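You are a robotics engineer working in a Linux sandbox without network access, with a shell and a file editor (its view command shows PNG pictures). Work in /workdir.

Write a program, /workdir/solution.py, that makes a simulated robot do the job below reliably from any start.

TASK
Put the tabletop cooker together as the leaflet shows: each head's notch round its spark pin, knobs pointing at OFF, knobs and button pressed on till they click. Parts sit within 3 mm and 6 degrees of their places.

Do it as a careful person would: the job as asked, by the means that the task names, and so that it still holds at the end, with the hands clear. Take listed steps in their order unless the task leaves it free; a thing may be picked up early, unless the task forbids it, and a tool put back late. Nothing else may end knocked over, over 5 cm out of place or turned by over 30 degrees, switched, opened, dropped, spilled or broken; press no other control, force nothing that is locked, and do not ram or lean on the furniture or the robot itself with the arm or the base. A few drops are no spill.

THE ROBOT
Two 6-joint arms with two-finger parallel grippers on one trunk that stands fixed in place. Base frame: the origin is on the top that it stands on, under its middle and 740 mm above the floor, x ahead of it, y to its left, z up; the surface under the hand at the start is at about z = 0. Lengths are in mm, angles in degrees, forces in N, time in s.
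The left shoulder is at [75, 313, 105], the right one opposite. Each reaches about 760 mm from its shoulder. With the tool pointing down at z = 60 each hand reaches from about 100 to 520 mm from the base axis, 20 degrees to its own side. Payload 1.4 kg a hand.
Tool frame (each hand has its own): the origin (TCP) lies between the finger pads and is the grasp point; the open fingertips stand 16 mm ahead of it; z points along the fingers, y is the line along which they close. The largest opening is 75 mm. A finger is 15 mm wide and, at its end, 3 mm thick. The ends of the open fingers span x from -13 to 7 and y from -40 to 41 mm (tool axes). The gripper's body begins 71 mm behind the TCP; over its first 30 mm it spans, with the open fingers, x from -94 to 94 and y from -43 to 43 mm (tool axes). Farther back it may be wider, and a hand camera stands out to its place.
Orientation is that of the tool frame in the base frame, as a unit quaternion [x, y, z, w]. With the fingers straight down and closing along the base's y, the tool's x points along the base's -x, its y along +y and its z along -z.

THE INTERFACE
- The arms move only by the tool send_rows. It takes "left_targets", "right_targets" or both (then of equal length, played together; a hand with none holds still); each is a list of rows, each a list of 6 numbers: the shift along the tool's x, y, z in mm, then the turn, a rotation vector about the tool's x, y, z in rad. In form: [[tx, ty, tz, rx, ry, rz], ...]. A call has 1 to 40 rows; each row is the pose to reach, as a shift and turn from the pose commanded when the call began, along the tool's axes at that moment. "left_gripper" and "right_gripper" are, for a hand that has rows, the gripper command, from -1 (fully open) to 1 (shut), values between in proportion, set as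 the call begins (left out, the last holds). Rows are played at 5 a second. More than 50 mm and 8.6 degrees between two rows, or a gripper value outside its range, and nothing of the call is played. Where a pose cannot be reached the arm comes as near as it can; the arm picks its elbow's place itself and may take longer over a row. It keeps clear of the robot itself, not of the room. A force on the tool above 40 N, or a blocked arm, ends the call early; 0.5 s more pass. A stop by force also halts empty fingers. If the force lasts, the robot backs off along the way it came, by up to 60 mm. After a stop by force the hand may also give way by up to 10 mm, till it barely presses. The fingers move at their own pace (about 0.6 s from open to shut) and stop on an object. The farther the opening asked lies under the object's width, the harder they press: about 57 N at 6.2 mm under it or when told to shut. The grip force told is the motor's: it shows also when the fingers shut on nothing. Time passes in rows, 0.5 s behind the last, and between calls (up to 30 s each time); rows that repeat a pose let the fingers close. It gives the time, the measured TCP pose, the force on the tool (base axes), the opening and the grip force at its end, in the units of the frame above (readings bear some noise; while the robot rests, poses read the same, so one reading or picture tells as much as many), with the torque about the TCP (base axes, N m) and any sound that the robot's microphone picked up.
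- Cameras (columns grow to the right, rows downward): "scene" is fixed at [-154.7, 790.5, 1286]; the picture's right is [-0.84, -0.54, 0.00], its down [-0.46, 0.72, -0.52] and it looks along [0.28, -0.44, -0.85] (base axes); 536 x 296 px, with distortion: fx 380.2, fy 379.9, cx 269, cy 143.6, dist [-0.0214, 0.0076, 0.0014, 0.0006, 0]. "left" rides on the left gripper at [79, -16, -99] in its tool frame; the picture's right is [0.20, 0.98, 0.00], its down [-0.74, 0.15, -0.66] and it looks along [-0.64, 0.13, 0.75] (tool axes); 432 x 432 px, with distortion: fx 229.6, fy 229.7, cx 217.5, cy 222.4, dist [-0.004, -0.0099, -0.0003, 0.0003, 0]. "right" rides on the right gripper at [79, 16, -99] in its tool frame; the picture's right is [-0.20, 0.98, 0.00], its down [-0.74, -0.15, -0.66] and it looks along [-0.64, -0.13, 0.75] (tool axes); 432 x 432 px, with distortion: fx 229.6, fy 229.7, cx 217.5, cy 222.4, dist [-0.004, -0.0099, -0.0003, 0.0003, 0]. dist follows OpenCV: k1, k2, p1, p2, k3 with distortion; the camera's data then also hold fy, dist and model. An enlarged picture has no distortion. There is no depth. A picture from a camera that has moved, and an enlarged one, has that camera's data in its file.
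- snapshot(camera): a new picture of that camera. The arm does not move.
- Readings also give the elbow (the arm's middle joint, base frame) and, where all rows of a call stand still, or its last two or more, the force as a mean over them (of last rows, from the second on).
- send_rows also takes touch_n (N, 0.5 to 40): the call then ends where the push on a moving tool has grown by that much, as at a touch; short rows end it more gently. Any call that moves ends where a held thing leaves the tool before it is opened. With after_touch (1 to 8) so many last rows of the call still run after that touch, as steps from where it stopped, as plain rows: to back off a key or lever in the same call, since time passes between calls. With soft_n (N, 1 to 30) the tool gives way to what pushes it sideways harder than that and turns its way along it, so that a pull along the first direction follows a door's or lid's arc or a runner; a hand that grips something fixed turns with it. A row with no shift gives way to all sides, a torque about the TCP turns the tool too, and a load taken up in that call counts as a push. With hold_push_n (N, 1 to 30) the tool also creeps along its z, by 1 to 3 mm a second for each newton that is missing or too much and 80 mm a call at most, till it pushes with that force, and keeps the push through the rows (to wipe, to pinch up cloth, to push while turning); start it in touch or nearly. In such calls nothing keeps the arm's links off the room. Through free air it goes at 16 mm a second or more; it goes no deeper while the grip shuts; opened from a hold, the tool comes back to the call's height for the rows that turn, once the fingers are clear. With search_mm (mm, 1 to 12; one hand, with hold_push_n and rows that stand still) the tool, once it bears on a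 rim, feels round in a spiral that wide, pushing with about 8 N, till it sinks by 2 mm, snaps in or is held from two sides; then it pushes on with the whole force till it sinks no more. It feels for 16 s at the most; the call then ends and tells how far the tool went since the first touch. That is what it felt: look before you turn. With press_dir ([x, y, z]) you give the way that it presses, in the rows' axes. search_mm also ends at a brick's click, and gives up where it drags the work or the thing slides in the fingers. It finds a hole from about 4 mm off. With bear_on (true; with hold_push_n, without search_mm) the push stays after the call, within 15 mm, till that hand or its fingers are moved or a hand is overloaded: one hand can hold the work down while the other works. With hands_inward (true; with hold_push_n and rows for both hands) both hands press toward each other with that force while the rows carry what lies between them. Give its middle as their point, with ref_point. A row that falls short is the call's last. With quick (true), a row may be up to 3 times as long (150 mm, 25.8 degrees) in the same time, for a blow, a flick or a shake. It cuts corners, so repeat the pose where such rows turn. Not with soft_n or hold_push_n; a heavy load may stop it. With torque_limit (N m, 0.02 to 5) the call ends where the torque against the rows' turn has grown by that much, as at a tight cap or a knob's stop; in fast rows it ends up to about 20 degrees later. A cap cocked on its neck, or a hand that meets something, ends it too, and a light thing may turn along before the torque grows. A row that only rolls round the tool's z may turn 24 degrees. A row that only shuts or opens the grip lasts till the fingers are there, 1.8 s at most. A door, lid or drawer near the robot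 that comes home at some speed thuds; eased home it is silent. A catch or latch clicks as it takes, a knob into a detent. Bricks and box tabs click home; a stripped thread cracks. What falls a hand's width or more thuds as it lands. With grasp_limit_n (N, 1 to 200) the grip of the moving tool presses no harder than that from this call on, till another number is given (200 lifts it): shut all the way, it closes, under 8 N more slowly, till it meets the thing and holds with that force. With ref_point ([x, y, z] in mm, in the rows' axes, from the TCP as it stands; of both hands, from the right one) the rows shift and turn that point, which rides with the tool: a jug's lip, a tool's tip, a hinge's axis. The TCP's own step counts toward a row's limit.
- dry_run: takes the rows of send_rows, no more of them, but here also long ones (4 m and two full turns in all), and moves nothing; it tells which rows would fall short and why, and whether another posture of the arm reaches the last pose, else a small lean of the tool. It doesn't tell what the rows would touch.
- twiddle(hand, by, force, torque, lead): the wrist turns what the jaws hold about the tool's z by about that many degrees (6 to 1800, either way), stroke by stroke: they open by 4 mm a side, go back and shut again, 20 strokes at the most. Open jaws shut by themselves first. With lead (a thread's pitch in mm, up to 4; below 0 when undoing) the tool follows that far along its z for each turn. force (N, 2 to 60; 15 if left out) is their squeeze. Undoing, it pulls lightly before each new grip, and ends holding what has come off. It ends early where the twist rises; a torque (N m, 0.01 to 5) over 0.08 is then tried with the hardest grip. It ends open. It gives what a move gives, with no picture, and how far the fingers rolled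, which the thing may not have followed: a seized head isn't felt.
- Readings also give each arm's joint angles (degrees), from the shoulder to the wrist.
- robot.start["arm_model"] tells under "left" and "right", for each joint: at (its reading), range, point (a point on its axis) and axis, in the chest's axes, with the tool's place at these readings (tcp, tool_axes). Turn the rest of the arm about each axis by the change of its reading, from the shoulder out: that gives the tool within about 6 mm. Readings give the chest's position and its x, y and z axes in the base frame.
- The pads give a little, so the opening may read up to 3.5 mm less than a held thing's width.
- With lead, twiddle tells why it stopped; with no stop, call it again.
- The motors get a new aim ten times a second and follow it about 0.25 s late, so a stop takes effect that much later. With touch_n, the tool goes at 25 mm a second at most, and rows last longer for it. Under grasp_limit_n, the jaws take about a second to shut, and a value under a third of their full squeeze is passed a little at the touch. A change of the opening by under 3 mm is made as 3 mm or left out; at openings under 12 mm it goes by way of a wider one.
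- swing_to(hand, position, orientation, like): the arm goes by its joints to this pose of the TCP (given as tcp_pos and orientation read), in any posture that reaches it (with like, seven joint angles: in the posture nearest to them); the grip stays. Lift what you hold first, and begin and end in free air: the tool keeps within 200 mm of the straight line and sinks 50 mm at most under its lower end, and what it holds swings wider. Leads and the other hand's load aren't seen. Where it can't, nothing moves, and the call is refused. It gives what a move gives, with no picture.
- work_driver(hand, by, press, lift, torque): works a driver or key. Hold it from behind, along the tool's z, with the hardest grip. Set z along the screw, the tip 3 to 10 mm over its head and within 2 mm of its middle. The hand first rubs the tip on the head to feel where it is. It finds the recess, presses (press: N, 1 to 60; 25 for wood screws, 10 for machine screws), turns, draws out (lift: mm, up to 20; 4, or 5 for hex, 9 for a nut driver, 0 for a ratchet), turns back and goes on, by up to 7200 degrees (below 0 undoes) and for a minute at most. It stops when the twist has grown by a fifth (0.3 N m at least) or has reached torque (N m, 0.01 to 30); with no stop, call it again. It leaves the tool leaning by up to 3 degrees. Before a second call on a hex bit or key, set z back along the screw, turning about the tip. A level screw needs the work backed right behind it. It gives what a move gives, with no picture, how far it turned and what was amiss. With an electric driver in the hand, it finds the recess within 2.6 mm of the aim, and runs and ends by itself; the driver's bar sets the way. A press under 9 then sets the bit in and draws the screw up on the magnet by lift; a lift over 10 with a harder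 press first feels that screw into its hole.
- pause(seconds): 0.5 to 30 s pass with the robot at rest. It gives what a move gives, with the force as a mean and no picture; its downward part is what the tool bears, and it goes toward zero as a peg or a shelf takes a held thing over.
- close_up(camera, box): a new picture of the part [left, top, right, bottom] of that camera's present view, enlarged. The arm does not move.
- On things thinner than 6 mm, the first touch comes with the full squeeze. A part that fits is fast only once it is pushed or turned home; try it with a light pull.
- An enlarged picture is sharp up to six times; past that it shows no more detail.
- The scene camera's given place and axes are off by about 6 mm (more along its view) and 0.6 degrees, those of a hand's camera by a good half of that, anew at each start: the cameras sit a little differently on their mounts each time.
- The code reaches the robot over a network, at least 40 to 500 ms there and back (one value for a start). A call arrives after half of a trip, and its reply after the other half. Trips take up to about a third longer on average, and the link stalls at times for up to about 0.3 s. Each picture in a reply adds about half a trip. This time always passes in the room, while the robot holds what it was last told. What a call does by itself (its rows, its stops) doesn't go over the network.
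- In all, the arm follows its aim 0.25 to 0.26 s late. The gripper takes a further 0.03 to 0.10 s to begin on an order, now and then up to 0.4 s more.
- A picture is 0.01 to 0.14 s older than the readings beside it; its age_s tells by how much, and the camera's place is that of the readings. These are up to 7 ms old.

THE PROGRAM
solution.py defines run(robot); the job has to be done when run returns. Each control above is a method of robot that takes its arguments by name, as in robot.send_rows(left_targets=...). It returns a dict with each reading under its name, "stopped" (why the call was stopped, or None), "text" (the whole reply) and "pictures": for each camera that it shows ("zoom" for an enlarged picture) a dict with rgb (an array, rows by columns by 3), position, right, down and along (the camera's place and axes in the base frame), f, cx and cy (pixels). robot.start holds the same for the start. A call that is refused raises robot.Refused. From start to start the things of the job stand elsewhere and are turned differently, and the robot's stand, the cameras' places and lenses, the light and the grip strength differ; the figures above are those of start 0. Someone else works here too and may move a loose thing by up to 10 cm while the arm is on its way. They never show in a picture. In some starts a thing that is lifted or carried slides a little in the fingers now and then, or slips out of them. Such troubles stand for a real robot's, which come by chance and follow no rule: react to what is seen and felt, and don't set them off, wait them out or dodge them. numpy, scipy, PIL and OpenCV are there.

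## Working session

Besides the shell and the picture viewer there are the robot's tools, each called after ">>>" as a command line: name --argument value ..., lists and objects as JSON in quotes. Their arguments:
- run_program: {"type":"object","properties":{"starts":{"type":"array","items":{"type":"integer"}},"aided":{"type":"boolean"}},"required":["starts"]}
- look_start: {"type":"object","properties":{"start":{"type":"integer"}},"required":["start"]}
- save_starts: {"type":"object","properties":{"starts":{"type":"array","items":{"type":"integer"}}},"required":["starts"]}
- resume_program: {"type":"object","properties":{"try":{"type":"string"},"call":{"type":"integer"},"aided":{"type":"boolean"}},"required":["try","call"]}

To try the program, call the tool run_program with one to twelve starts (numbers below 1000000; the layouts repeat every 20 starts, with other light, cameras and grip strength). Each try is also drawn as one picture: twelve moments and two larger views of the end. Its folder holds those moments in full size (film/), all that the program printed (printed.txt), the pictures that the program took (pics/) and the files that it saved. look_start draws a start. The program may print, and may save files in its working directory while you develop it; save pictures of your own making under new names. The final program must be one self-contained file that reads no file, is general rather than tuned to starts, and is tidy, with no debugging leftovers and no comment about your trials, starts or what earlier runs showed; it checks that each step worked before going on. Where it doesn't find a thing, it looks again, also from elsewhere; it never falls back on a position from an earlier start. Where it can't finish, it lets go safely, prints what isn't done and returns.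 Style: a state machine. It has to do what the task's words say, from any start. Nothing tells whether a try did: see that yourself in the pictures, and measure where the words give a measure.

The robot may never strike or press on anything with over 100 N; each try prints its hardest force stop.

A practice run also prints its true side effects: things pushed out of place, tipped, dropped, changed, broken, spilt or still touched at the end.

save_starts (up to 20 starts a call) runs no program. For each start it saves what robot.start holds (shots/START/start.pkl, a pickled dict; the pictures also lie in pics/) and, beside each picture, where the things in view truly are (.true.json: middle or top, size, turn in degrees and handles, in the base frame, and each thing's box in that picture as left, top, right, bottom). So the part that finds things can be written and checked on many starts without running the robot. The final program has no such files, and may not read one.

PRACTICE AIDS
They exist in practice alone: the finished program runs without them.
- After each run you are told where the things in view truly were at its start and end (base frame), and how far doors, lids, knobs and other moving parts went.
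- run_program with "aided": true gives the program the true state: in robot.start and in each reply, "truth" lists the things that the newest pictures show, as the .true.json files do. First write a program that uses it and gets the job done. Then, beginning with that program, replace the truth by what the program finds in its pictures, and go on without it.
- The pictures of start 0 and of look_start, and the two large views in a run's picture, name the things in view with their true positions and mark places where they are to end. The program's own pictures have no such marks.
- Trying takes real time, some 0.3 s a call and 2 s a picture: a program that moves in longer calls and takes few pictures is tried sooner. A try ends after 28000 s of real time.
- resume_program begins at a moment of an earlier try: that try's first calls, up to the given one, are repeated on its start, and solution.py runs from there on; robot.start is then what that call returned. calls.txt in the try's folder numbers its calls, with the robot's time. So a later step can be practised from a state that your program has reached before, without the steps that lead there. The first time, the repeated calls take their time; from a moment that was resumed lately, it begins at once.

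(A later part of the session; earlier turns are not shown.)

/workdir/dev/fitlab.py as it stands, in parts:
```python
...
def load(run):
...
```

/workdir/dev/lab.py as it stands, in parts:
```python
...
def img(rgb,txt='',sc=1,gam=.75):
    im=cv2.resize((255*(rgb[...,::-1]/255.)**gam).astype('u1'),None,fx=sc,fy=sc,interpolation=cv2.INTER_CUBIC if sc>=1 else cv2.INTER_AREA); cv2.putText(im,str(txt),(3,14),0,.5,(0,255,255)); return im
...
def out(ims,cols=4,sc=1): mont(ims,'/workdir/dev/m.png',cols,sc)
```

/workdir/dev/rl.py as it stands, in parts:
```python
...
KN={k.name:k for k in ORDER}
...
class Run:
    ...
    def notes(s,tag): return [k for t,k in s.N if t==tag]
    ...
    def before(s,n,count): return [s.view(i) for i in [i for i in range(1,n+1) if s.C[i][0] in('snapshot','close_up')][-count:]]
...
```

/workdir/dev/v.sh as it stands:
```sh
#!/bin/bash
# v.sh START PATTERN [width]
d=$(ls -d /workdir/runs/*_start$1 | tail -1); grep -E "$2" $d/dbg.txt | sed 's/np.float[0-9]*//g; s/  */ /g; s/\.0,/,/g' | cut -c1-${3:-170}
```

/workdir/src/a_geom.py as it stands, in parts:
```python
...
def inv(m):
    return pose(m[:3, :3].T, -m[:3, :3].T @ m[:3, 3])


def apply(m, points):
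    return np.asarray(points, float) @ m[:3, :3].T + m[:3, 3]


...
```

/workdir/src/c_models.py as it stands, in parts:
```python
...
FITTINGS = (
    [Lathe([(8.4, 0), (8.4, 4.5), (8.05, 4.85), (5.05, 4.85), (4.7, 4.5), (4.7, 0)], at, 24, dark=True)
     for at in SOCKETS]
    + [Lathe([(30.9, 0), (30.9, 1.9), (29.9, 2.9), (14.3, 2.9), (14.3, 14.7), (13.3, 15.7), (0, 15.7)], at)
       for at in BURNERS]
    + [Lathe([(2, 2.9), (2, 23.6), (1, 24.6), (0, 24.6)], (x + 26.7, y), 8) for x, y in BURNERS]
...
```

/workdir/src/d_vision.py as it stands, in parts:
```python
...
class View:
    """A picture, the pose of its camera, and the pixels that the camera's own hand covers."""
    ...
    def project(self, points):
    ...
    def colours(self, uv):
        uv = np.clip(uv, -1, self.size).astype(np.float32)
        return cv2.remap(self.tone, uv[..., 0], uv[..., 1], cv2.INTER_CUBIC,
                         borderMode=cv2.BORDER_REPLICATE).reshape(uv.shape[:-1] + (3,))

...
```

>>> run_program --starts '[20,3,5,6,7,14]' --aided false

```text
start 20: the program ran to its end; ended at 941 s after 634 calls; force stops 0; side effects: none; picture: runs/013_start20/film.png
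truly, at the start (base frame, mm): tabletop cooker middle [358.0, 130.0, 41.0], turned -90.0 degrees; drip ring middle [220.0, 548.0, 14.0], turned -171.0 degrees; burner head middle [413.0, 362.0, 20.0], turned -115.0 degrees; flame ring middle [373.0, 558.0, 17.0], turned 47.0 degrees; burner lid middle [204.0, 338.0, 12.0], turned -6.0 degrees; pan support middle [522.0, 516.0, 28.0], turned -85.0 degrees; drip ring middle [244.0, -268.0, 16.0], turned -27.0 degrees; burner head middle [398.0, -110.0, 20.0], turned -68.0 degrees; flame ring middle [454.0, -198.0, 17.0], turned 33.0 degrees; burner lid middle [253.0, -80.0, 16.0], turned -80.0 degrees; pan support middle [452.0, -316.0, 28.0], turned -104.0 degrees; cooker knob middle [585.0, 376.0, 14.0], turned 85.0 degrees; cooker knob middle [529.0, -140.0, 19.0], turned -98.0 degrees; spark button middle [365.0, 488.0, 19.0], turned 72.0 degrees; drying board middle [353.0, -191.0, 5.0], turned -93.0 degrees; drying board middle [373.0, 445.0, 5.0], turned -90.0 degrees
truly, at the end (base frame, mm): tabletop cooker middle [358.0, 130.0, 41.0], turned -90.0 degrees; drip ring middle [386.0, 207.0, 62.0], turned 99.0 degrees; burner head middle [386.0, 208.0, 70.0], turned -90.0 degrees; flame ring middle [385.0, 208.0, 81.0], turned 3.0 degrees; burner lid middle [385.0, 208.0, 88.0], turned -66.0 degrees; pan support middle [387.0, 208.0, 79.0], turned -90.0 degrees; drip ring middle [386.0, 52.0, 62.0], turned -15.0 degrees; burner head middle [387.0, 52.0, 70.0], turned -90.0 degrees; flame ring middle [386.0, 53.0, 81.0], turned 63.0 degrees; burner lid middle [385.0, 53.0, 88.0], turned -65.0 degrees; pan support middle [386.0, 52.0, 79.0], turned 0.0 degrees; cooker knob middle [268.0, 208.0, 72.0],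 turned -90.0 degrees; cooker knob middle [268.0, 52.0, 72.0], turned -90.0 degrees; spark button middle [268.0, 130.0, 67.0], turned -3.0 degrees; drying board middle [373.0, 445.0, 5.0], turned -90.0 degrees; drying board middle [353.0, -191.0, 5.0], turned -93.0 degrees
SURVEY: the right arm stopped: stopped in row 22 (right hand): the arm was blocked; the commanded pose is now the measured one
The cooker is put together.

start 3: the program ran to its end; ended at 841 s after 589 calls; force stops 0; side effects: none; picture: runs/013_start3/film.png
truly, at the start (base frame, mm): tabletop cooker middle [370.0, 75.0, 41.0], turned -93.0 degrees; drip ring middle [254.0, 482.0, 16.0], turned -72.0 degrees; burner head middle [400.0, 358.0, 20.0], turned 91.0 degrees; flame ring middle [331.0, 327.0, 17.0], turned -90.0 degrees; burner lid middle [206.0, 311.0, 14.0], turned -129.0 degrees; pan support middle [423.0, 481.0, 33.0], turned 162.0 degrees; drip ring middle [280.0, -329.0, 16.0], turned -139.0 degrees; burner head middle [413.0, -152.0, 20.0], turned -65.0 degrees; flame ring middle [333.0, -152.0, 17.0], turned -90.0 degrees; pan support middle [462.0, -367.0, 28.0], turned -85.0 degrees; cooker knob middle [491.0, 355.0, 24.0], turned 170.0 degrees; cooker knob middle [496.0, -187.0, 24.0], turned -90.0 degrees; spark button middle [267.0, 383.0, 19.0], turned -116.0 degrees; drying board middle [373.0, -235.0, 5.0], turned -90.0 degrees; drying board middle [371.0, 410.0, 5.0], turned -90.0 degrees; cooker leaflet middle [643.0, 80.0, 133.0], turned -90.0 degrees
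truly, at the end (base frame, mm): tabletop cooker middle [370.0, 75.0, 41.0], turned -93.0 degrees; drip ring middle [402.0, 152.0, 62.0], turned -145.0 degrees; burner head middle [403.0, 151.0, 70.0], turned -93.0 degrees; flame ring middle [403.0, 151.0, 81.0], turned -122.0 degrees; burner lid middle [403.0, 151.0, 88.0], turned -168.0 degrees; pan support middle [402.0, 152.0, 79.0], turned 177.0 degrees; drip ring middle [393.0, -5.0, 62.0], turned -86.0 degrees; burner head middle [394.0, -5.0, 70.0], turned -94.0 degrees; flame ring middle [394.0, -5.0, 81.0], turned -78.0 degrees; burner lid middle [394.0, -5.0, 88.0], turned 58.0 degrees; pan support middle [394.0, -5.0, 79.0], turned -93.0 degrees; cooker knob middle [285.0, 158.0, 72.0], turned -94.0 degrees; cooker knob middle [276.0, 3.0, 72.0], turned -92.0 degrees; spark button middle [280.0, 81.0, 67.0], turned -178.0 degrees; drying board middle [371.0, 410.0, 5.0], turned -90.0 degrees; drying board middle [373.0, -235.0, 5.0], turned -90.0 degrees
GRASP: the left arm stopped: stopped in row 3 (left hand): the held thing left the tool; the commanded pose is now the measured one
The cooker is put together.

start 5: the program ran to its end; ended at 925 s after 701 calls; force stops 0; side effects: none; picture: runs/013_start5/film.png
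truly, at the start (base frame, mm): tabletop cooker middle [391.0, 75.0, 41.0], turned -90.0 degrees; drip ring middle [261.0, 494.0, 16.0], turned -120.0 degrees; burner head middle [408.0, 330.0, 20.0], turned 159.0 degrees; flame ring middle [232.0, 302.0, 17.0], turned 160.0 degrees; burner lid middle [300.0, 380.0, 16.0], turned 179.0 degrees; pan support middle [468.0, 537.0, 28.0], turned -108.0 degrees; drip ring middle [311.0, -365.0, 16.0], turned -177.0 degrees; burner head middle [397.0, -192.0, 20.0], turned -111.0 degrees; flame ring middle [249.0, -206.0, 17.0], turned -18.0 degrees; burner lid middle [527.0, -254.0, 12.0], turned -19.0 degrees; pan support middle [482.0, -365.0, 28.0], turned -92.0 degrees; cooker knob middle [485.0, 314.0, 24.0], turned -91.0 degrees; cooker knob middle [479.0, -173.0, 24.0], turned -91.0 degrees; spark button middle [248.0, 372.0, 19.0], turned 158.0 degrees; drying board middle [357.0, -254.0, 5.0], turned -91.0 degrees; drying board middle [366.0, 398.0, 5.0], turned -91.0 degrees
truly, at the end (base frame, mm): tabletop cooker middle [391.0, 75.0, 41.0], turned -90.0 degrees; drip ring middle [418.0, 153.0, 62.0], turned 167.0 degrees; burner head middle [418.0, 153.0, 70.0], turned -90.0 degrees; flame ring middle [419.0, 153.0, 81.0], turned 176.0 degrees; burner lid middle [419.0, 153.0, 88.0], turned 150.0 degrees; pan support middle [418.0, 153.0, 79.0], turned -180.0 degrees; drip ring middle [420.0, -3.0, 62.0], turned -118.0 degrees; burner head middle [420.0, -3.0, 70.0], turned -79.0 degrees; flame ring middle [420.0, -3.0, 81.0], turned 16.0 degrees; burner lid middle [420.0, -3.0, 88.0], turned 46.0 degrees; pan support middle [420.0, -3.0, 79.0], turned -89.0 degrees; cooker knob middle [300.0, 152.0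, 72.0], turned -90.0 degrees; cooker knob middle [302.0, -4.0, 72.0], turned -89.0 degrees; spark button middle [301.0, 74.0, 67.0], turned 100.0 degrees; drying board middle [366.0, 398.0, 5.0], turned -91.0 degrees; drying board middle [357.0, -254.0, 5.0], turned -91.0 degrees
SEAT: the lid does not go down
SEAT: the lid does not go down
The cooker is put together.

start 6: the program ran to its end; ended at 1104 s after 679 calls; force stops 0; side effects: none; picture: runs/013_start6/film.png
truly, at the start (base frame, mm): tabletop cooker middle [331.0, 125.0, 41.0], turned -93.0 degrees; drip ring middle [232.0, 566.0, 16.0], turned 127.0 degrees; burner head middle [363.0, 362.0, 20.0], turned -115.0 degrees; flame ring middle [283.0, 362.0, 17.0], turned -90.0 degrees; burner lid middle [169.0, 343.0, 16.0], turned -170.0 degrees; pan support middle [401.0, 535.0, 28.0], turned -93.0 degrees; drip ring middle [227.0, -276.0, 16.0], turned 5.0 degrees; burner head middle [415.0, -154.0, 20.0], turned -100.0 degrees; flame ring middle [305.0, -89.0, 17.0], turned 5.0 degrees; burner lid middle [175.0, -111.0, 16.0], turned -67.0 degrees; pan support middle [411.0, -295.0, 28.0], turned 26.0 degrees; cooker knob middle [463.0, 372.0, 24.0], turned -90.0 degrees; cooker knob middle [493.0, -117.0, 20.0], turned -5.0 degrees; spark button middle [311.0, 425.0, 19.0], turned -90.0 degrees; drying board middle [323.0, 445.0, 5.0], turned -90.0 degrees; drying board middle [323.0, -185.0, 5.0], turned -90.0 degrees
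truly, at the end (base frame, mm): tabletop cooker middle [331.0, 125.0, 41.0], turned -93.0 degrees; drip ring middle [362.0, 201.0, 62.0], turned 54.0 degrees; burner head middle [363.0, 201.0, 70.0], turned -93.0 degrees; flame ring middle [362.0, 201.0, 81.0], turned -122.0 degrees; burner lid middle [169.0, 343.0, 16.0], turned -170.0 degrees; pan support middle [401.0, 535.0, 28.0], turned -93.0 degrees; drip ring middle [354.0, 46.0, 62.0], turned 19.0 degrees; pan support middle [411.0, -295.0, 28.0], turned 26.0 degrees; cooker knob middle [463.0, 372.0, 24.0], turned -90.0 degrees; cooker knob middle [493.0, -117.0, 20.0], turned -5.0 degrees; spark button middle [311.0, 425.0, 19.0], turned -90.0 degrees; drying board middle [323.0, 445.0, 5.0], turned -90.0 degrees; drying board middle [323.0, -185.0, 5.0], turned -90.0 degrees; cooker leaflet middle [599.0, 153.0, 133.0], turned -91.0 degrees; tea tin middle [578.0, -680.0, 397.0], turned -75.0 degrees
GRASP: the fingers do not get round the lid
GRASP: the fingers do not get round the lid
GRASP: the fingers do not get round the lid
GRASP: the fingers do not get round the lid
GRASP: the fingers do not get round the lid
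GRASP: the fingers do not get round the lid
GRASP: the fingers do not get round the lid
Not fitted: lid, pan support, pan support, knob, knob, spark button

start 7: the program ran to its end; ended at 678 s after 557 calls; force stops 0; side effects: none; picture: runs/013_start7/film.png
truly, at the start (base frame, mm): tabletop cooker middle [373.0, 87.0, 41.0], turned -91.0 degrees; drip ring middle [211.0, 503.0, 14.0], turned -21.0 degrees; burner head middle [408.0, 320.0, 20.0], turned -116.0 degrees; flame ring middle [328.0, 321.0, 17.0], turned -91.0 degrees; burner lid middle [214.0, 358.0, 16.0], turned -100.0 degrees; pan support middle [432.0, 516.0, 28.0], turned -63.0 degrees; drip ring middle [259.0, -368.0, 14.0], turned 50.0 degrees; burner head middle [413.0, -152.0, 20.0], turned -65.0 degrees; flame ring middle [333.0, -152.0, 17.0], turned -90.0 degrees; burner lid middle [208.0, -186.0, 14.0], turned -66.0 degrees; pan support middle [480.0, -343.0, 28.0], turned 160.0 degrees; cooker knob middle [508.0, 352.0, 24.0], turned 99.0 degrees; cooker knob middle [493.0, -152.0, 24.0], turned -90.0 degrees; spark button middle [357.0, 384.0, 19.0], turned -91.0 degrees; drying board middle [373.0, -235.0, 5.0], turned -90.0 degrees; drying board middle [369.0, 404.0, 5.0], turned -91.0 degrees
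truly, at the end (base frame, mm): tabletop cooker middle [373.0, 87.0, 41.0], turned -91.0 degrees; drip ring middle [402.0, 165.0, 62.0], turned -114.0 degrees; burner head middle [403.0, 165.0, 70.0], turned -91.0 degrees; flame ring middle [402.0, 164.0, 81.0], turned -122.0 degrees; burner lid middle [403.0, 164.0, 88.0], turned 169.0 degrees; pan support middle [402.0, 164.0, 79.0], turned -91.0 degrees; drip ring middle [400.0, 9.0, 62.0], turned 128.0 degrees; burner head middle [399.0, 8.0, 70.0], turned -91.0 degrees; flame ring middle [399.0, 8.0, 81.0], turned -76.0 degrees; burner lid middle [399.0, 8.0, 88.0], turned 38.0 degrees; pan support middle [400.0, 9.0, 79.0], turned 179.0 degrees; cooker knob middle [284.0, 166.0, 72.0], turned -91.0 degrees; cooker knob middle [282.0, 10.0, 72.0], turned -90.0 degrees; spark button middle [283.0, 88.0, 67.0], turned -150.0 degrees; drying board middle [369.0, 404.0, 5.0], turned -91.0 degrees; drying board middle [373.0, -235.0, 5.0], turned -90.0 degrees
The cooker is put together.

start 14: the program ran to its end; ended at 978 s after 659 calls; force stops 0; side effects: none; picture: runs/013_start14/film.png
truly, at the start (base frame, mm): tabletop cooker middle [374.0, 78.0, 41.0], turned -90.0 degrees; drip ring middle [240.0, 526.0, 14.0], turned 102.0 degrees; burner head middle [413.0, 312.0, 20.0], turned -115.0 degrees; flame ring middle [306.0, 424.0, 17.0], turned -179.0 degrees; burner lid middle [219.0, 369.0, 16.0], turned -143.0 degrees; pan support middle [472.0, 440.0, 33.0], turned -91.0 degrees; drip ring middle [204.0, -326.0, 14.0], turned 41.0 degrees; burner head middle [371.0, -127.0, 20.0], turned 179.0 degrees; flame ring middle [222.0, -139.0, 17.0], turned 75.0 degrees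; burner lid middle [340.0, -260.0, 16.0], turned -127.0 degrees; pan support middle [455.0, -314.0, 28.0], turned -176.0 degrees; cooker knob middle [590.0, 331.0, 14.0], turned -3.0 degrees; cooker knob middle [497.0, -193.0, 24.0], turned 164.0 degrees; spark button middle [339.0, 358.0, 19.0], turned -101.0 degrees; drying board middle [373.0, -235.0, 5.0], turned -90.0 degrees; drying board middle [373.0, 395.0, 5.0], turned -90.0 degrees
truly, at the end (base frame, mm): tabletop cooker middle [374.0, 78.0, 41.0], turned -90.0 degrees; drip ring middle [402.0, 156.0, 62.0], turned 10.0 degrees; burner head middle [403.0, 156.0, 70.0], turned -90.0 degrees; flame ring middle [403.0, 157.0, 81.0], turned 136.0 degrees; burner lid middle [403.0, 157.0, 88.0], turned -143.0 degrees; pan support middle [402.0, 156.0, 79.0], turned -90.0 degrees; drip ring middle [401.0, 0.0, 62.0], turned 178.0 degrees; burner head middle [401.0, 0.0, 70.0], turned -91.0 degrees; flame ring middle [401.0, 0.0, 81.0], turned 75.0 degrees; burner lid middle [401.0, -1.0, 88.0], turned -82.0 degrees; pan support middle [402.0, -1.0, 79.0], turned 180.0 degrees; cooker knob middle [284.0, 156.0, 72.0], turned -90.0 degrees; cooker knob middle [283.0, 0.0, 72.0], turned -91.0 degrees; spark button middle [284.0, 78.0, 67.0], turned -164.0 degrees; drying board middle [373.0, 395.0, 5.0], turned -90.0 degrees; drying board middle [373.0, -235.0, 5.0], turned -90.0 degrees
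CARRY: the left arm stopped: stopped in row 7 (left hand): the held thing left the tool; the commanded pose is now the measured one
The cooker is put together.
```

```bash
cd /workdir; dev/v.sh 5 'plan (lid|burner)|SETBACK|CHECK [blf]' 220; grep -n -A60 'plan lid 0' runs/013_start5/dbg.txt | head -42 | sed 's/  */ /g' | cut -c1-150
```

```text
[186 264s] plan burner head 0 (398.5 -193.4 7.8 y-20.3 t0.7) right cost 4.63 4.63 hold (0, 0, 9) lean 15 cant 0 goal (423.7 -3.3 59.6 y0.6 t0.0) [[17, 17, 93, 56, 1, 6], [39, 42, 42, 82, 1, 7]]
[224 307s] CHECK burner head 0 [-0.2 -0.5 -0. 0.1 -0.9 -0.2] 0.8
[224 307s] plan burner head 1 (407.9 330.5 8.5 y-110.9 t0.6) left cost 6.15 6.15 hold (0, 0, 9) lean 0 cant 0 goal (422.2 152.7 59.6 y0.6 t0.0) [[-1, 15, 95, 64, 1, 86], [-18, 29, 63, 82, 2, -42]]
[256 349s] CHECK burner head 1 [-0. -0.2 0.2 -0.1 -0.5 -0.1] 0.88
[286 385s] CHECK flame ring 0 [-0.2 0.5 -0.1 0.1 -0.6 -0.1] 0.86
[316 421s] CHECK flame ring 1 [-0.1 0.2 0.4 -0.1 -0.2 -0.2] 0.86
[316 421s] plan lid 0 (525.4 -256.7 2.7 y0.1 t25.7) right cost 9.57 9.57 hold (0, 0, 9.5) lean 35 cant 0 goal (423.7 -3.3 80.9 y30.6 t0.0) [[5, 51, 39, 81, -1, 4], [40, 21, 76, 50, 4, 7]]
[388 524s] SETBACK the lid does not go down
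[402 542s] plan lid 0 (406.7 -184.1 6.8 y14.7 t0.5) right cost 4.7 4.7 hold (0, 0, 9.5) lean 20 cant 0 goal (423.7 -3.3 80.9 y30.6 t0.0) [[18, 15, 96, 50, 0, 2], [39, 36, 48, 77, 1, 7]]
[458 623s] SETBACK the lid does not go down
[472 640s] plan lid 0 (402.0 -185.4 6.9 y15.0 t0.3) right cost 5.53 5.53 hold (0, 0, 9.5) lean 15 cant 0 goal (423.7 -3.3 80.9 y60.6 t0.0) [[18, 19, 91, 57, 3, 17], [38, 43, 36, 87, -3, -8]]
[502 676s] CHECK lid 0 [-0.1 -0.3 -0.3 1.1 -1.8 0.1] 0.62
[502 676s] plan lid 1 (298.9 380.4 7.3 y-0.2 t1.0) left cost 3.74 3.74 hold (0, 0, 9.5) lean 5 cant 0 goal (422.2 152.7 80.9 y-29.4 t0.0) [[21, 1, 111, 58, 2, 3], [-22, 27, 62, 81, 1, -10]]
[528 706s] CHECK lid 1 [ 0.8 -0.2 0.1 -0. -0.9 -0.1] 0.76
188:[316 421s] plan lid 0 (525.4 -256.7 2.7 y0.1 t25.7) right cost 9.57 9.57 hold (0, 0, 9.5) lean 35 cant 0 goal (423.7 -3.3 80.9 y30.6 t0.0) [[5, 51
189-[316 421s] == GRASP
190-[321 429s] pre [-0.1 2.7 0.5 -0.1 0.7 0. ] 0.56 94
191-[325 433s] at [0.2 0.6 2.3 0. 0.1 0. ] [-2. -0.2 -0.5]
192-[326 435s] width 50.7 54.2
193-[327 436s] == CARRY
194-[329 442s] == ALIGN
195-[331 442s] sight lid (37.6 -82.2 41.9 y30.3 t0.2) 0.52 64 | cooker [-0.2 0.3 -1. -0.1 -0.1 -0.3] 0.66 253
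196-[331 442s] held [ 1.5 -0.9 -2.6 0.1 -1.3 -0. ] way [ 2.3 4.4 -17. -0. 0.2 -0. ] 50.7
197-[334 445s] sight lid (40.3 -76.6 38.6 y30.0 t0.5) 0.51 65 | cooker [ 0.4 -0.3 -1.1 -0.1 -0.1 -0.3] 0.69 282
198-[334 445s] held [-0.7 0.6 1.6 -0.5 0. 0.4] way [ -0.3 -1.2 -13.7 -0.5 -0. -0. ] 50.7
199-[337 448s] sight lid (37.4 -78.1 38.1 y30.0 t0.7) 0.54 64 | cooker [ 0.6 -0.3 -1.2 -0.1 -0.1 -0.3] 0.67 268
200-[337 448s] held [ 1.2 0.8 -1.4 0.5 0.1 -0.3] way [ 2.6 0.3 -13.2 0.6 0.4 0. ] 50.7
201-[340 451s] sight lid (38.9 -76.8 36.8 y29.8 t0.5) 0.52 61 | cooker [ 0.8 -0.4 -1.3 -0.1 -0. -0.4] 0.68 257
202-[340 451s] held [ 0.4 0.3 -0.4 0.3 -0.1 -0.2] way [ 1. -1. -11.9 0.2 0.5 -0. ] 50.7
203-[343 454s] rival 0.47 0.53 [-5.5 -0.1 -2.2 6.7 -8.1 -0.1]
204-[343 454s] sight lid (34.7 -77.7 33.0 y29.7 t10.7) 0.52 61 | cooker [ 0.9 -0.5 -1.1 -0.1 -0. -0.4] 0.66 262
205-[343 454s] held [ 4.7 2.3 -0.3 -1.7 -10.4 1.2] way [ 5.2 -0.1 -8.1 -7.1 7.9 -0. ] 50.7
206-[346 457s] rival 0.26 0.53 [ 4.9 -0.4 1.5 -5. 8. -0.8]
207-[346 457s] sight lid (46.2 -75.5 38.4 y28.5 t10.5) 0.55 69 | cooker [ 0.3 -1.4 -0.3 0.1 -0. -0.1] 0.67 305
208-[346 457s] held [-5.2 -2.6 0.9 1.8 10.5 -0.3] way [ -6.2 -2.3 -13.5 6.8 -8. -0. ] 50.7
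209-[349 460s] sight lid (39.0 -79.9 32.9 y28.5 t0.4) 0.49 65 | cooker [ 0.8 -0.6 -1. -0.1 -0. -0.3] 0.67 235
210-[349 460s] held [ 0.1 -0.2 -0.2 -0.1 -0. 0.2] way [ 0.9 2.1 -8. 0. -0.4 0. ] 50.7
211-[352 463s] sight lid (40.8 -78.5 39.0 y28.4 t0.6) 0.54 62 | cooker [ 0.5 -0.4 -1.1 -0.1 -0.1 -0.3] 0.65 249
212-[352 463s] held [ 0.3 0.4 -0.3 0.3 -0.1 -0.2] way [ -0.9 0.7 -14.1 0. 0.6 -0. ] 50.7
213-[352 463s] == SEAT
214-[353 466s] lowered [ 5.7 4.3 6.2 1.2 -2. 0.1] [0.2 1.3 4.5] []
215-[354 471s] lowered [ 5.8 4.7 6.3 1.5 -1.9 0.6] [3. 2.4 6.4] []
216-[355 476s] lowered [ 5.7 4.8 6.4 1.5 -1.9 0.6] [0.5 1.1 5.5] []
217-[356 477s] == ALIGN
218-[358 477s] sight lid (41.6 -80.0 35.7 y28.8 t0.3) 0.48 65 | cooker [-0.3 0.6 -1.3 -0.1 -0.1 -0.2] 0.65 236
219-[358 477s] held [-0.7 -0.4 0.8 -0.2 -0. 0.2] way [ -1.7 2.2 -10.8 -0.3 -0.2 -0. ] 50.7
220-[361 480s] sight lid (39.2 -76.4 37.8 y28.6 t0.3) 0.51 61 | cooker [ 0.2 -0.3 -1.3 -0.1 -0.1 -0.3] 0.65 286
221-[361 480s] held [ 0.1 -0.1 -0.3 -0.3 0.3 0.2] way [ 0.7 -1.4 -12.9 -0.1 -0.3 0. ] 50.7
222-[364 483s] sight lid (36.8 -77.6 32.7 y28.7 t1.0) 0.5 62 | cooker [ 0.7 -0.6 -1.1 -0.1 -0.1 -0.4] 0.66 264
223-[364 483s] held [ 1. 0.8 -0.7 0.9 -0.8 -0.6] way [ 3.1 -0.2 -7.8 0.7 0.8 -0. ] 50.7
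224-[367 486s] sight lid (41.6 -77.0 37.2 y28.6 t0.8) 0.51 63 | cooker [ 0.7 -0.4 -1.1 -0.1 0. -0.3] 0.64 263
225-[367 486s] held [-0.9 -0.6 0.9 -0.6 0.4 0.3] way [ -1.7 -0.8 -12.3 -0.4 -0.7 0. ] 50.7
226-[370 489s] sight lid (40.5 -77.9 34.9 y28.5 t0.1) 0.48 64 | cooker [ 0.4 -0.1 -1.2 -0.1 -0. -0.3] 0.65 252
227-[370 489s] held [-0.2 -0.2 0.2 -0.2 0. 0.1] way [ -0.6 0.1 -10. -0.1 -0. -0. ] 50.7
228-[370 489s] == SEAT
229-[371 492s] lowered [ 5.2 4.2 5.9 1.5 -1.7 0.1] [1. 0.9 3.6] []
```

```bash
cd /workdir; grep -A200 'plan lid 1' runs/013_start6/dbg.txt | grep -E 'plan|at |pre' | sed 's/  */ /g' | cut -c1-220 | head -12; dev/v.sh 20 SETBACK; grep -B4 SETBACK runs/013_start20/dbg.txt | cut -c1-200
```

```text
[340 537s] plan lid 1 (169.4 340.6 8.9 y0.0 t0.2) left cost 4.89 4.89 hold (0, 0, 9.5) lean 0 cant 0 goal (364.2 200.6 80.9 y-107.2 t0.0) [[40, -29, 134, 73, 1, -46], [-18, 19, 74, 86, 1, 3]]
[346 548s] pre [ 0.5 0.7 -0.2 0.3 0.5 0. ] 0.82 75
[350 554s] at [ 1.6 -0.1 -48.5 0.8 0.8 0.5] [0.5 0. 0.6]
[391 618s] plan lid 1 (169.8 340.4 8.8 y-0.0 t0.1) left cost 4.99 4.99 hold (0, 0, 9.5) lean 0 cant 0 goal (364.2 200.6 80.9 y27.8 t0.0) [[5, -29, 134, 73, 1, 54], [-18, 19, 74, 86, 1, 3]]
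[397 628s] pre [-1.6 -0.2 -0.2 -0.3 -0.4 -0. ] 0.87 76
[401 634s] at [ -0.4 0.2 -48.2 0.2 0.7 0.2] [-0.2 1. 0.7]
[450 719s] plan lid 1 (169.5 340.9 9.0 y0.0 t0.1) left cost 8.55 8.55 hold (0, 0, 9.5) lean 5 cant 5 goal (364.2 200.6 80.9 y-137.2 t0.0) [[36, -30, 134, 79, -4, -80], [-18, 14, 80, 80, 1, 3]]
[456 731s] pre [-0.9 0.2 -0.5 0.8 1.5 0. ] 0.83 74
[460 736s] at [ 0.5 0.7 -31.9 0.8 1.1 -0.1] [1.3 1. 0.7]
[506 812s] plan lid 1 (169.6 340.7 8.5 y0.1 t0.2) left cost 8.96 8.96 hold (0, 0, 9.5) lean 5 cant 5 goal (364.2 200.6 80.9 y57.8 t0.0) [[9, -30, 134, 79, 7, 88], [-18, 14, 80, 80, 1, 3]]
[510 820s] pre [-2.1 -1. 0.3 -1.2 0. -0. ] 0.85 74
[514 825s] at [ -1.4 0.6 -27.7 -0.2 0.5 0.1] [ 1.9 -0.4 1.4]
[96 170s] SETBACK the right arm stopped: stopped in row 22 (right hand): the arm was blocked; the commanded pose is now the measured one
[89 147s] examine lid (576.0 370.0 9.0 y0.0 t0.0) [(np.float32(0.27), '(579.0 369.1 9.3 y-0.0 t4.9)'), (np.float32(0.26), '(579.1 369.1 9.3 y-0.0 t4.7)')]
[91 150s] examine lid (522.0 -148.0 9.0 y0.0 t0.0) [(np.float32(0.28), '(530.1 -147.9 3.5 y-1.7 t18.7)'), (np.float32(0.28), '(523.1 -149.9 14.3 y-0.0 t21.1)')]
[93 156s] examine lid (56.0 270.0 9.0 y0.0 t0.0) [(np.float32(0.15), '(64.8 262.5 3.8 y0.0 t1.1)'), (np.float32(0.15), '(62.8 264.0 10.4 y0.9 t22.5)')]
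[95 164s] examine lid (570.0 486.0 9.0 y0.0 t0.0) [(np.float32(0.28), '(566.1 479.6 15.1 y0.2 t18.9)'), (np.float32(0.26), '(562.0 490.3 -5.2 y0.5 t23.5)')]
[96 170s] SETBACK the right arm stopped: stopped in row 22 (right hand): the arm was blocked; the commanded pose is now the measured one
```

```bash
cd /workdir/dev; export OMP_NUM_THREADS=1 OPENBLAS_NUM_THREADS=1; python3 rl.py 5 352 425 490 502; grep -A120 '^\[402' ../runs/013_start5/dbg.txt | grep -E 'sight|lowered|pre| at ' | sed 's/  */ /g' | cut -c1-130 | head -24; grep -A60 '^\[472' ../runs/013_start5/dbg.txt | grep -E 'sight|lowered|pre| at ' | sed 's/  */ /g' | cut -c1-130 | head -9
```

```text
[407 548s] pre [-4. 0.9 2. -2.4 -0.3 0. ] 0.62 78
[411 553s] at [ 0.7 -0.7 1.8 0.1 0.2 0.1] [-3.7 -1.1 -0.9]
[416 558s] sight lid (41.8 -80.0 51.9 y30.1 t2.1) 0.69 59 | cooker [-1.4 0.6 -1. -0.2 -0. 0. ] 0.68 291
[419 561s] sight lid (39.3 -74.6 37.6 y30.2 t0.7) 0.56 63 | cooker [ 0.3 -1.2 -0.6 -0.1 -0.2 -0.1] 0.67 306
[422 564s] sight lid (37.8 -76.7 39.4 y30.0 t0.3) 0.59 64 | cooker [ 0.4 -1.1 -0.9 -0.1 -0.1 -0.1] 0.67 284
[425 567s] sight lid (40.3 -78.1 36.6 y30.1 t0.3) 0.58 62 | cooker [ 0.3 -1.2 -1. -0.1 -0. -0.2] 0.67 286
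[426 570s] lowered [ 0.6 0.8 7. 0.8 -0.8 0.1] [1.6 3.1 7.3] []
[427 574s] lowered [ 1.8 1.3 6.9 0.9 -1.3 0. ] [1.7 1.8 5. ] []
[428 579s] lowered [ 2.5 2.5 7.3 1. -1.3 0.2] [2.5 3.2 6.8] []
[431 581s] sight lid (41.2 -78.9 38.3 y30.2 t0.3) 0.58 62 | cooker [-0.1 -0.7 -0.9 -0.1 -0.1 -0.1] 0.66 281
[434 584s] sight lid (40.5 -77.2 38.3 y29.9 t1.0) 0.55 62 | cooker [ 0. -1.1 -0.8 -0. -0.1 -0.1] 0.66 288
[437 587s] sight lid (39.1 -77.9 33.6 y29.7 t0.5) 0.52 59 | cooker [ 0.3 -1. -0.8 -0.1 -0.1 -0.2] 0.67 281
[438 590s] lowered [-1.2 -0.3 2.2 0.7 -0.2 -0. ] [0.7 0.4 2.3] []
[439 594s] lowered [-1.1 -0.2 1.9 0.7 -0.2 0.2] [3.1 3.1 6.9] []
[440 598s] lowered [-1.3 0.2 1.9 0.7 -0.3 0.4] [1.5 2. 4.8] []
[443 600s] sight lid (39.8 -77.7 37.7 y30.1 t1.2) 0.57 62 | cooker [-0.3 -0.6 -1. -0.2 -0.1 -0.1] 0.67 286
[446 603s] sight lid (38.7 -78.1 38.5 y29.9 t0.4) 0.56 64 | cooker [ 0.3 -0.9 -0.9 -0.1 -0.1 -0.2] 0.66 295
[449 606s] sight lid (41.5 -77.7 35.6 y29.6 t0.1) 0.56 62 | cooker [-0.2 -0.8 -0.8 -0.1 -0.1 -0.1] 0.66 272
[452 608s] sight lid (39.2 -76.9 34.6 y29.8 t0.2) 0.54 61 | cooker [ 0.1 -0.8 -0.7 0. -0.2 -0.1] 0.67 283
[455 611s] sight lid (39.2 -77.2 37.3 y29.6 t0.3) 0.54 64 | cooker [ 0.5 -1.1 -1.2 -0.1 -0.1 -0.2] 0.68 263
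[456 614s] lowered [-2. -0.4 1.6 0.3 -0.3 -0. ] [1.4 2.5 4.4] []
[457 618s] lowered [-1.7 -0.6 1.5 0.5 0.1 0.3] [0.5 1.8 7.7] []
[458 623s] lowered [-2. -0.4 1.8 0.5 0.1 0.6] [1.9 0.1 3.9] []
[477 647s] pre [-0.6 0.6 -0.7 -0.9 -1.5 0. ] 0.65 78
[477 647s] pre [-0.6 0.6 -0.7 -0.9 -1.5 0. ] 0.65 78
[480 650s] at [-0. 0.6 -0. 0.2 -0. 0. ] [-1.5 -0.7 0.6]
[485 656s] sight lid (42.4 -81.6 50.3 y59.0 t0.3) 0.62 63 | cooker [-1.4 0.8 -0.6 -0. -0. 0.3] 0.68 275
[488 659s] sight lid (40.8 -73.3 35.8 y59.3 t5.0) 0.62 62 | cooker [ 0.1 -1. -0.1 0.1 0. 0.1] 0.66 323
[491 662s] sight lid (40.1 -78.0 36.2 y59.3 t0.4) 0.61 61 | cooker [ 0.1 -0.6 -0.8 0. -0.1 -0.1] 0.67 283
[492 665s] lowered [-0.1 2.3 1.6 0.7 -0.6 -0.1] [3.5 2.2 4.1] []
[493 669s] lowered [ 1. 1.7 -0.2 0.5 -0.4 0.3] [2.4 0.6 2.8] []
[495 669s] sight lid (39.4 -78.6 25.0 y59.5 t2.1) 0.62 53 | cooker [-0.5 0.2 -1.1 0. -0.1 -0. ] 0.64 270
[502 676s] sight lid (39.9 -78.3 24.6 y0.1 t2.1) 0.62 82 | cooker [ 1.7 -1.8 -1.1 -0.1 0.2 -0.1] 0.66 505
```

View /workdir/dev/m.png

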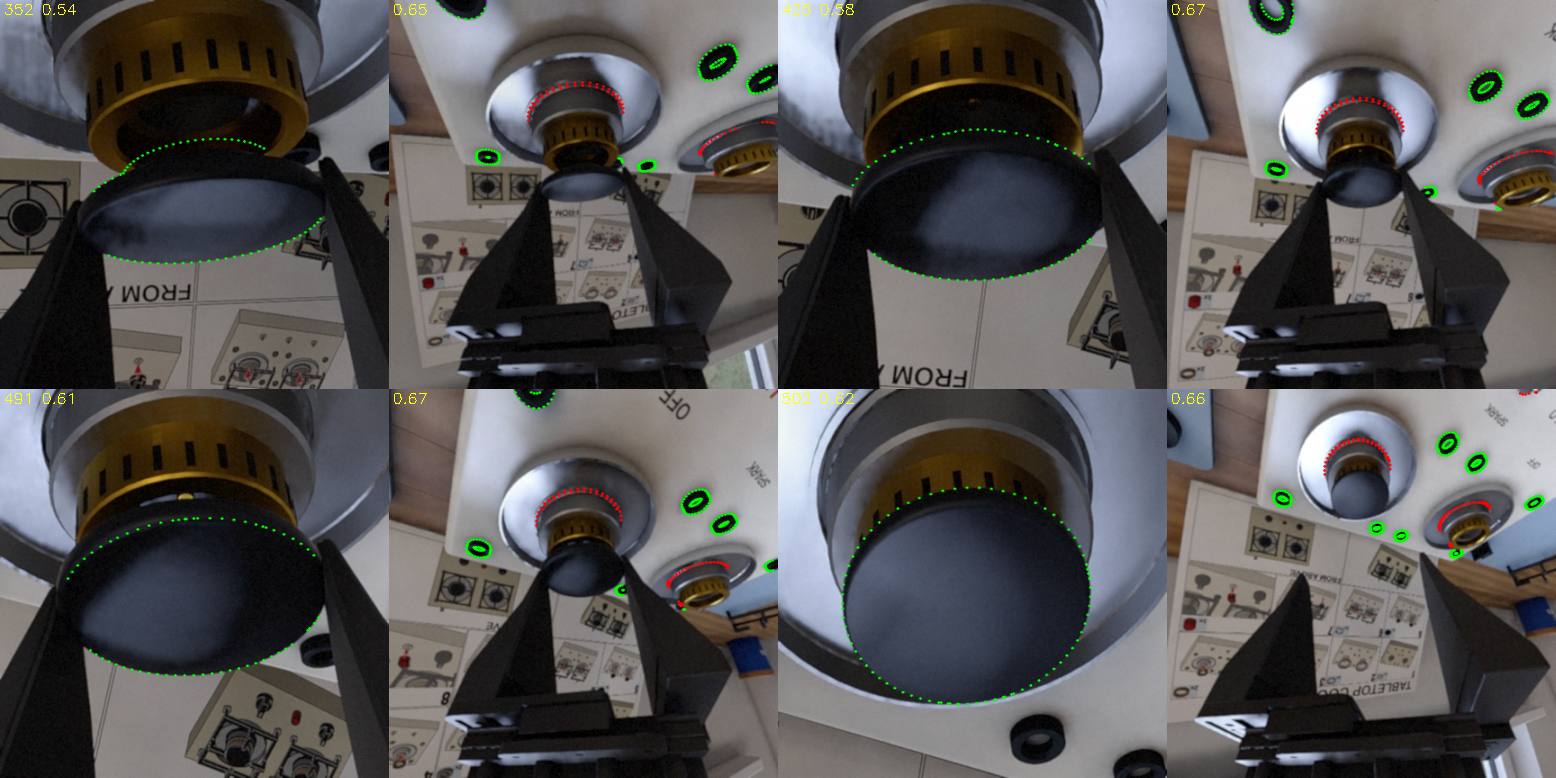

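```bash
cd /workdir/dev; export OMP_NUM_THREADS=1 OPENBLAS_NUM_THREADS=1; cat > lid1.py <<'EOF'
from rl import *
D=[]
for d in sorted(glob.glob('/workdir/runs/01[1-9]_*')):
    R=Run(os.path.basename(d))
    for k in R.notes('sight'):
        if k['kind']=='lid':
            z,w=R.before(k['n'],2); oth=[(a,k['base'][0]@m) for (a,i),m in k['seated'].items()]
            D.append(dict(run=os.path.basename(d),n=k['n'],state=k['state'],pic=z.picture,cam=z.camera,cov=z.covered,part=k['part'],base=k['base'],tool=k['tool'],guess=k['guess'],oth=oth,width=k['width'],side=k['side']))
    for k in R.notes('pre'):
        if k['kind']=='lid':
            z,=R.before(k['n'],1); D.append(dict(run=os.path.basename(d),n=k['n'],state='PRE',pic=z.picture,cam=z.camera,cov=z.covered,part=k['part'],guess=k['guess'],oth=[],base=(R.ck,)))
pickle.dump(D,open('lid.pkl','wb')); print(collections.Counter(d['state'] for d in D))
EOF
python3 lid1.py; cat > lid2.py <<'EOF'
from rl import *
D=pickle.load(open('lid.pkl','rb'))
def V(d):
    v=View(d['pic'],d['cam']); v.covered=d['cov']; return v
def O(d): return [(KN[a].solids,m) for a,m in d['oth']]+[(FITTINGS,d['base'][0])]
if __name__=='__main__':
    A=[d for d in D if d['state']=='ALIGN']; S=[d for d in A if d['run']=='013_start5' and d['n'] in(352,416,425,491)]+[d for d in A if d['run']!='013_start5'][::14][:8]
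    out([img(cv2.GaussianBlur(d['pic']['rgb'],(0,0),1),d['run'][4:]+' %d'%d['n'],.85,.42) for d in S],4)
EOF
python3 lid2.py
```

```text
Counter({'ALIGN': 120, 'PRE': 41, 'CHECK': 27, 'SEAT': 25, 'LOW': 22})
```

View /workdir/dev/m.png

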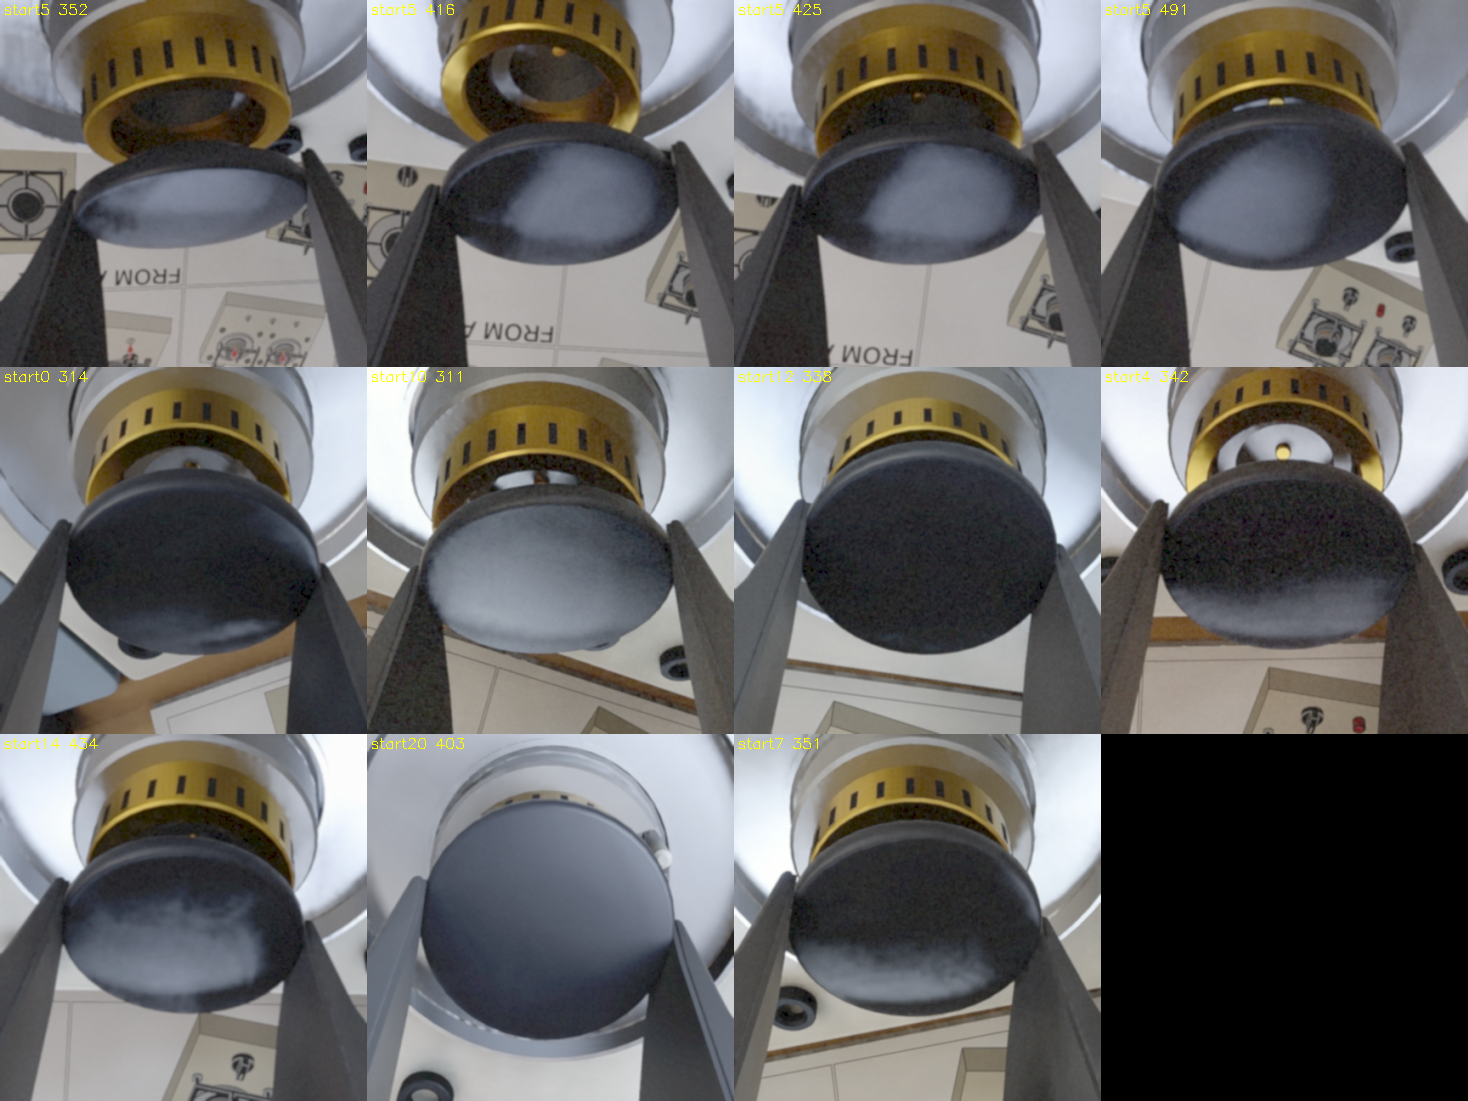

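```bash
cd /workdir/dev; export OMP_NUM_THREADS=1 OPENBLAS_NUM_THREADS=1; cat > lid3.py <<'EOF'
from lid2 import *
# mean absolute gradient across the near rim, in the part's frame, for well-fitted views
S=[d for d in D if d['part'][1]>0.8]
print(len(S))
rs=np.arange(20,27.1,.25); acc=[]
for d in S:
    v=V(d); m=d['part'][0]; eye=apply(inv(m),v.camera[:3,3]); a0=np.arctan2(eye[1],eye[0]); a=a0+np.radians(np.arange(-50,51,4))
    P=np.stack([np.cos(a)[:,None]*rs,np.sin(a)[:,None]*rs,12+0*a[:,None]*rs],-1)
    c=np.log(v.colours(v.project(apply(m,P))).mean(2).clip(0)+8); c=cv2.blur(c,(1,5)); g=abs(np.gradient(c,axis=1)).mean(0); acc.append(g)
print(np.c_[rs,np.median(acc,0)*100,np.mean(acc,0)*100].T.round(1))
EOF
python3 lid3.py
```

```text
42
[[20.  20.2 20.5 20.8 21.  21.2 21.5 21.8 22.  22.2 22.5 22.8 23.  23.2 23.5 23.8 24.  24.2 24.5 24.8 25.  25.2 25.5 25.8 26.  26.2 26.5 26.8 27. ]
 [ 1.2  0.9  1.   1.   1.   0.9  1.   0.9  1.   1.   0.9  0.9  0.9  0.9  0.9  0.9  1.1  2.1  4.   7.6  9.1 11.5 14.2 15.9 13.6 14.4 16.  15.2 15.4]
 [ 1.5  1.2  1.2  1.2  1.2  1.2  1.1  1.   1.2  1.2  1.1  1.1  1.1  1.1  1.2  1.2  1.8  2.6  5.1  8.6  9.6 11.7 15.8 16.4 15.8 18.8 17.7 15.  14.5]]
```

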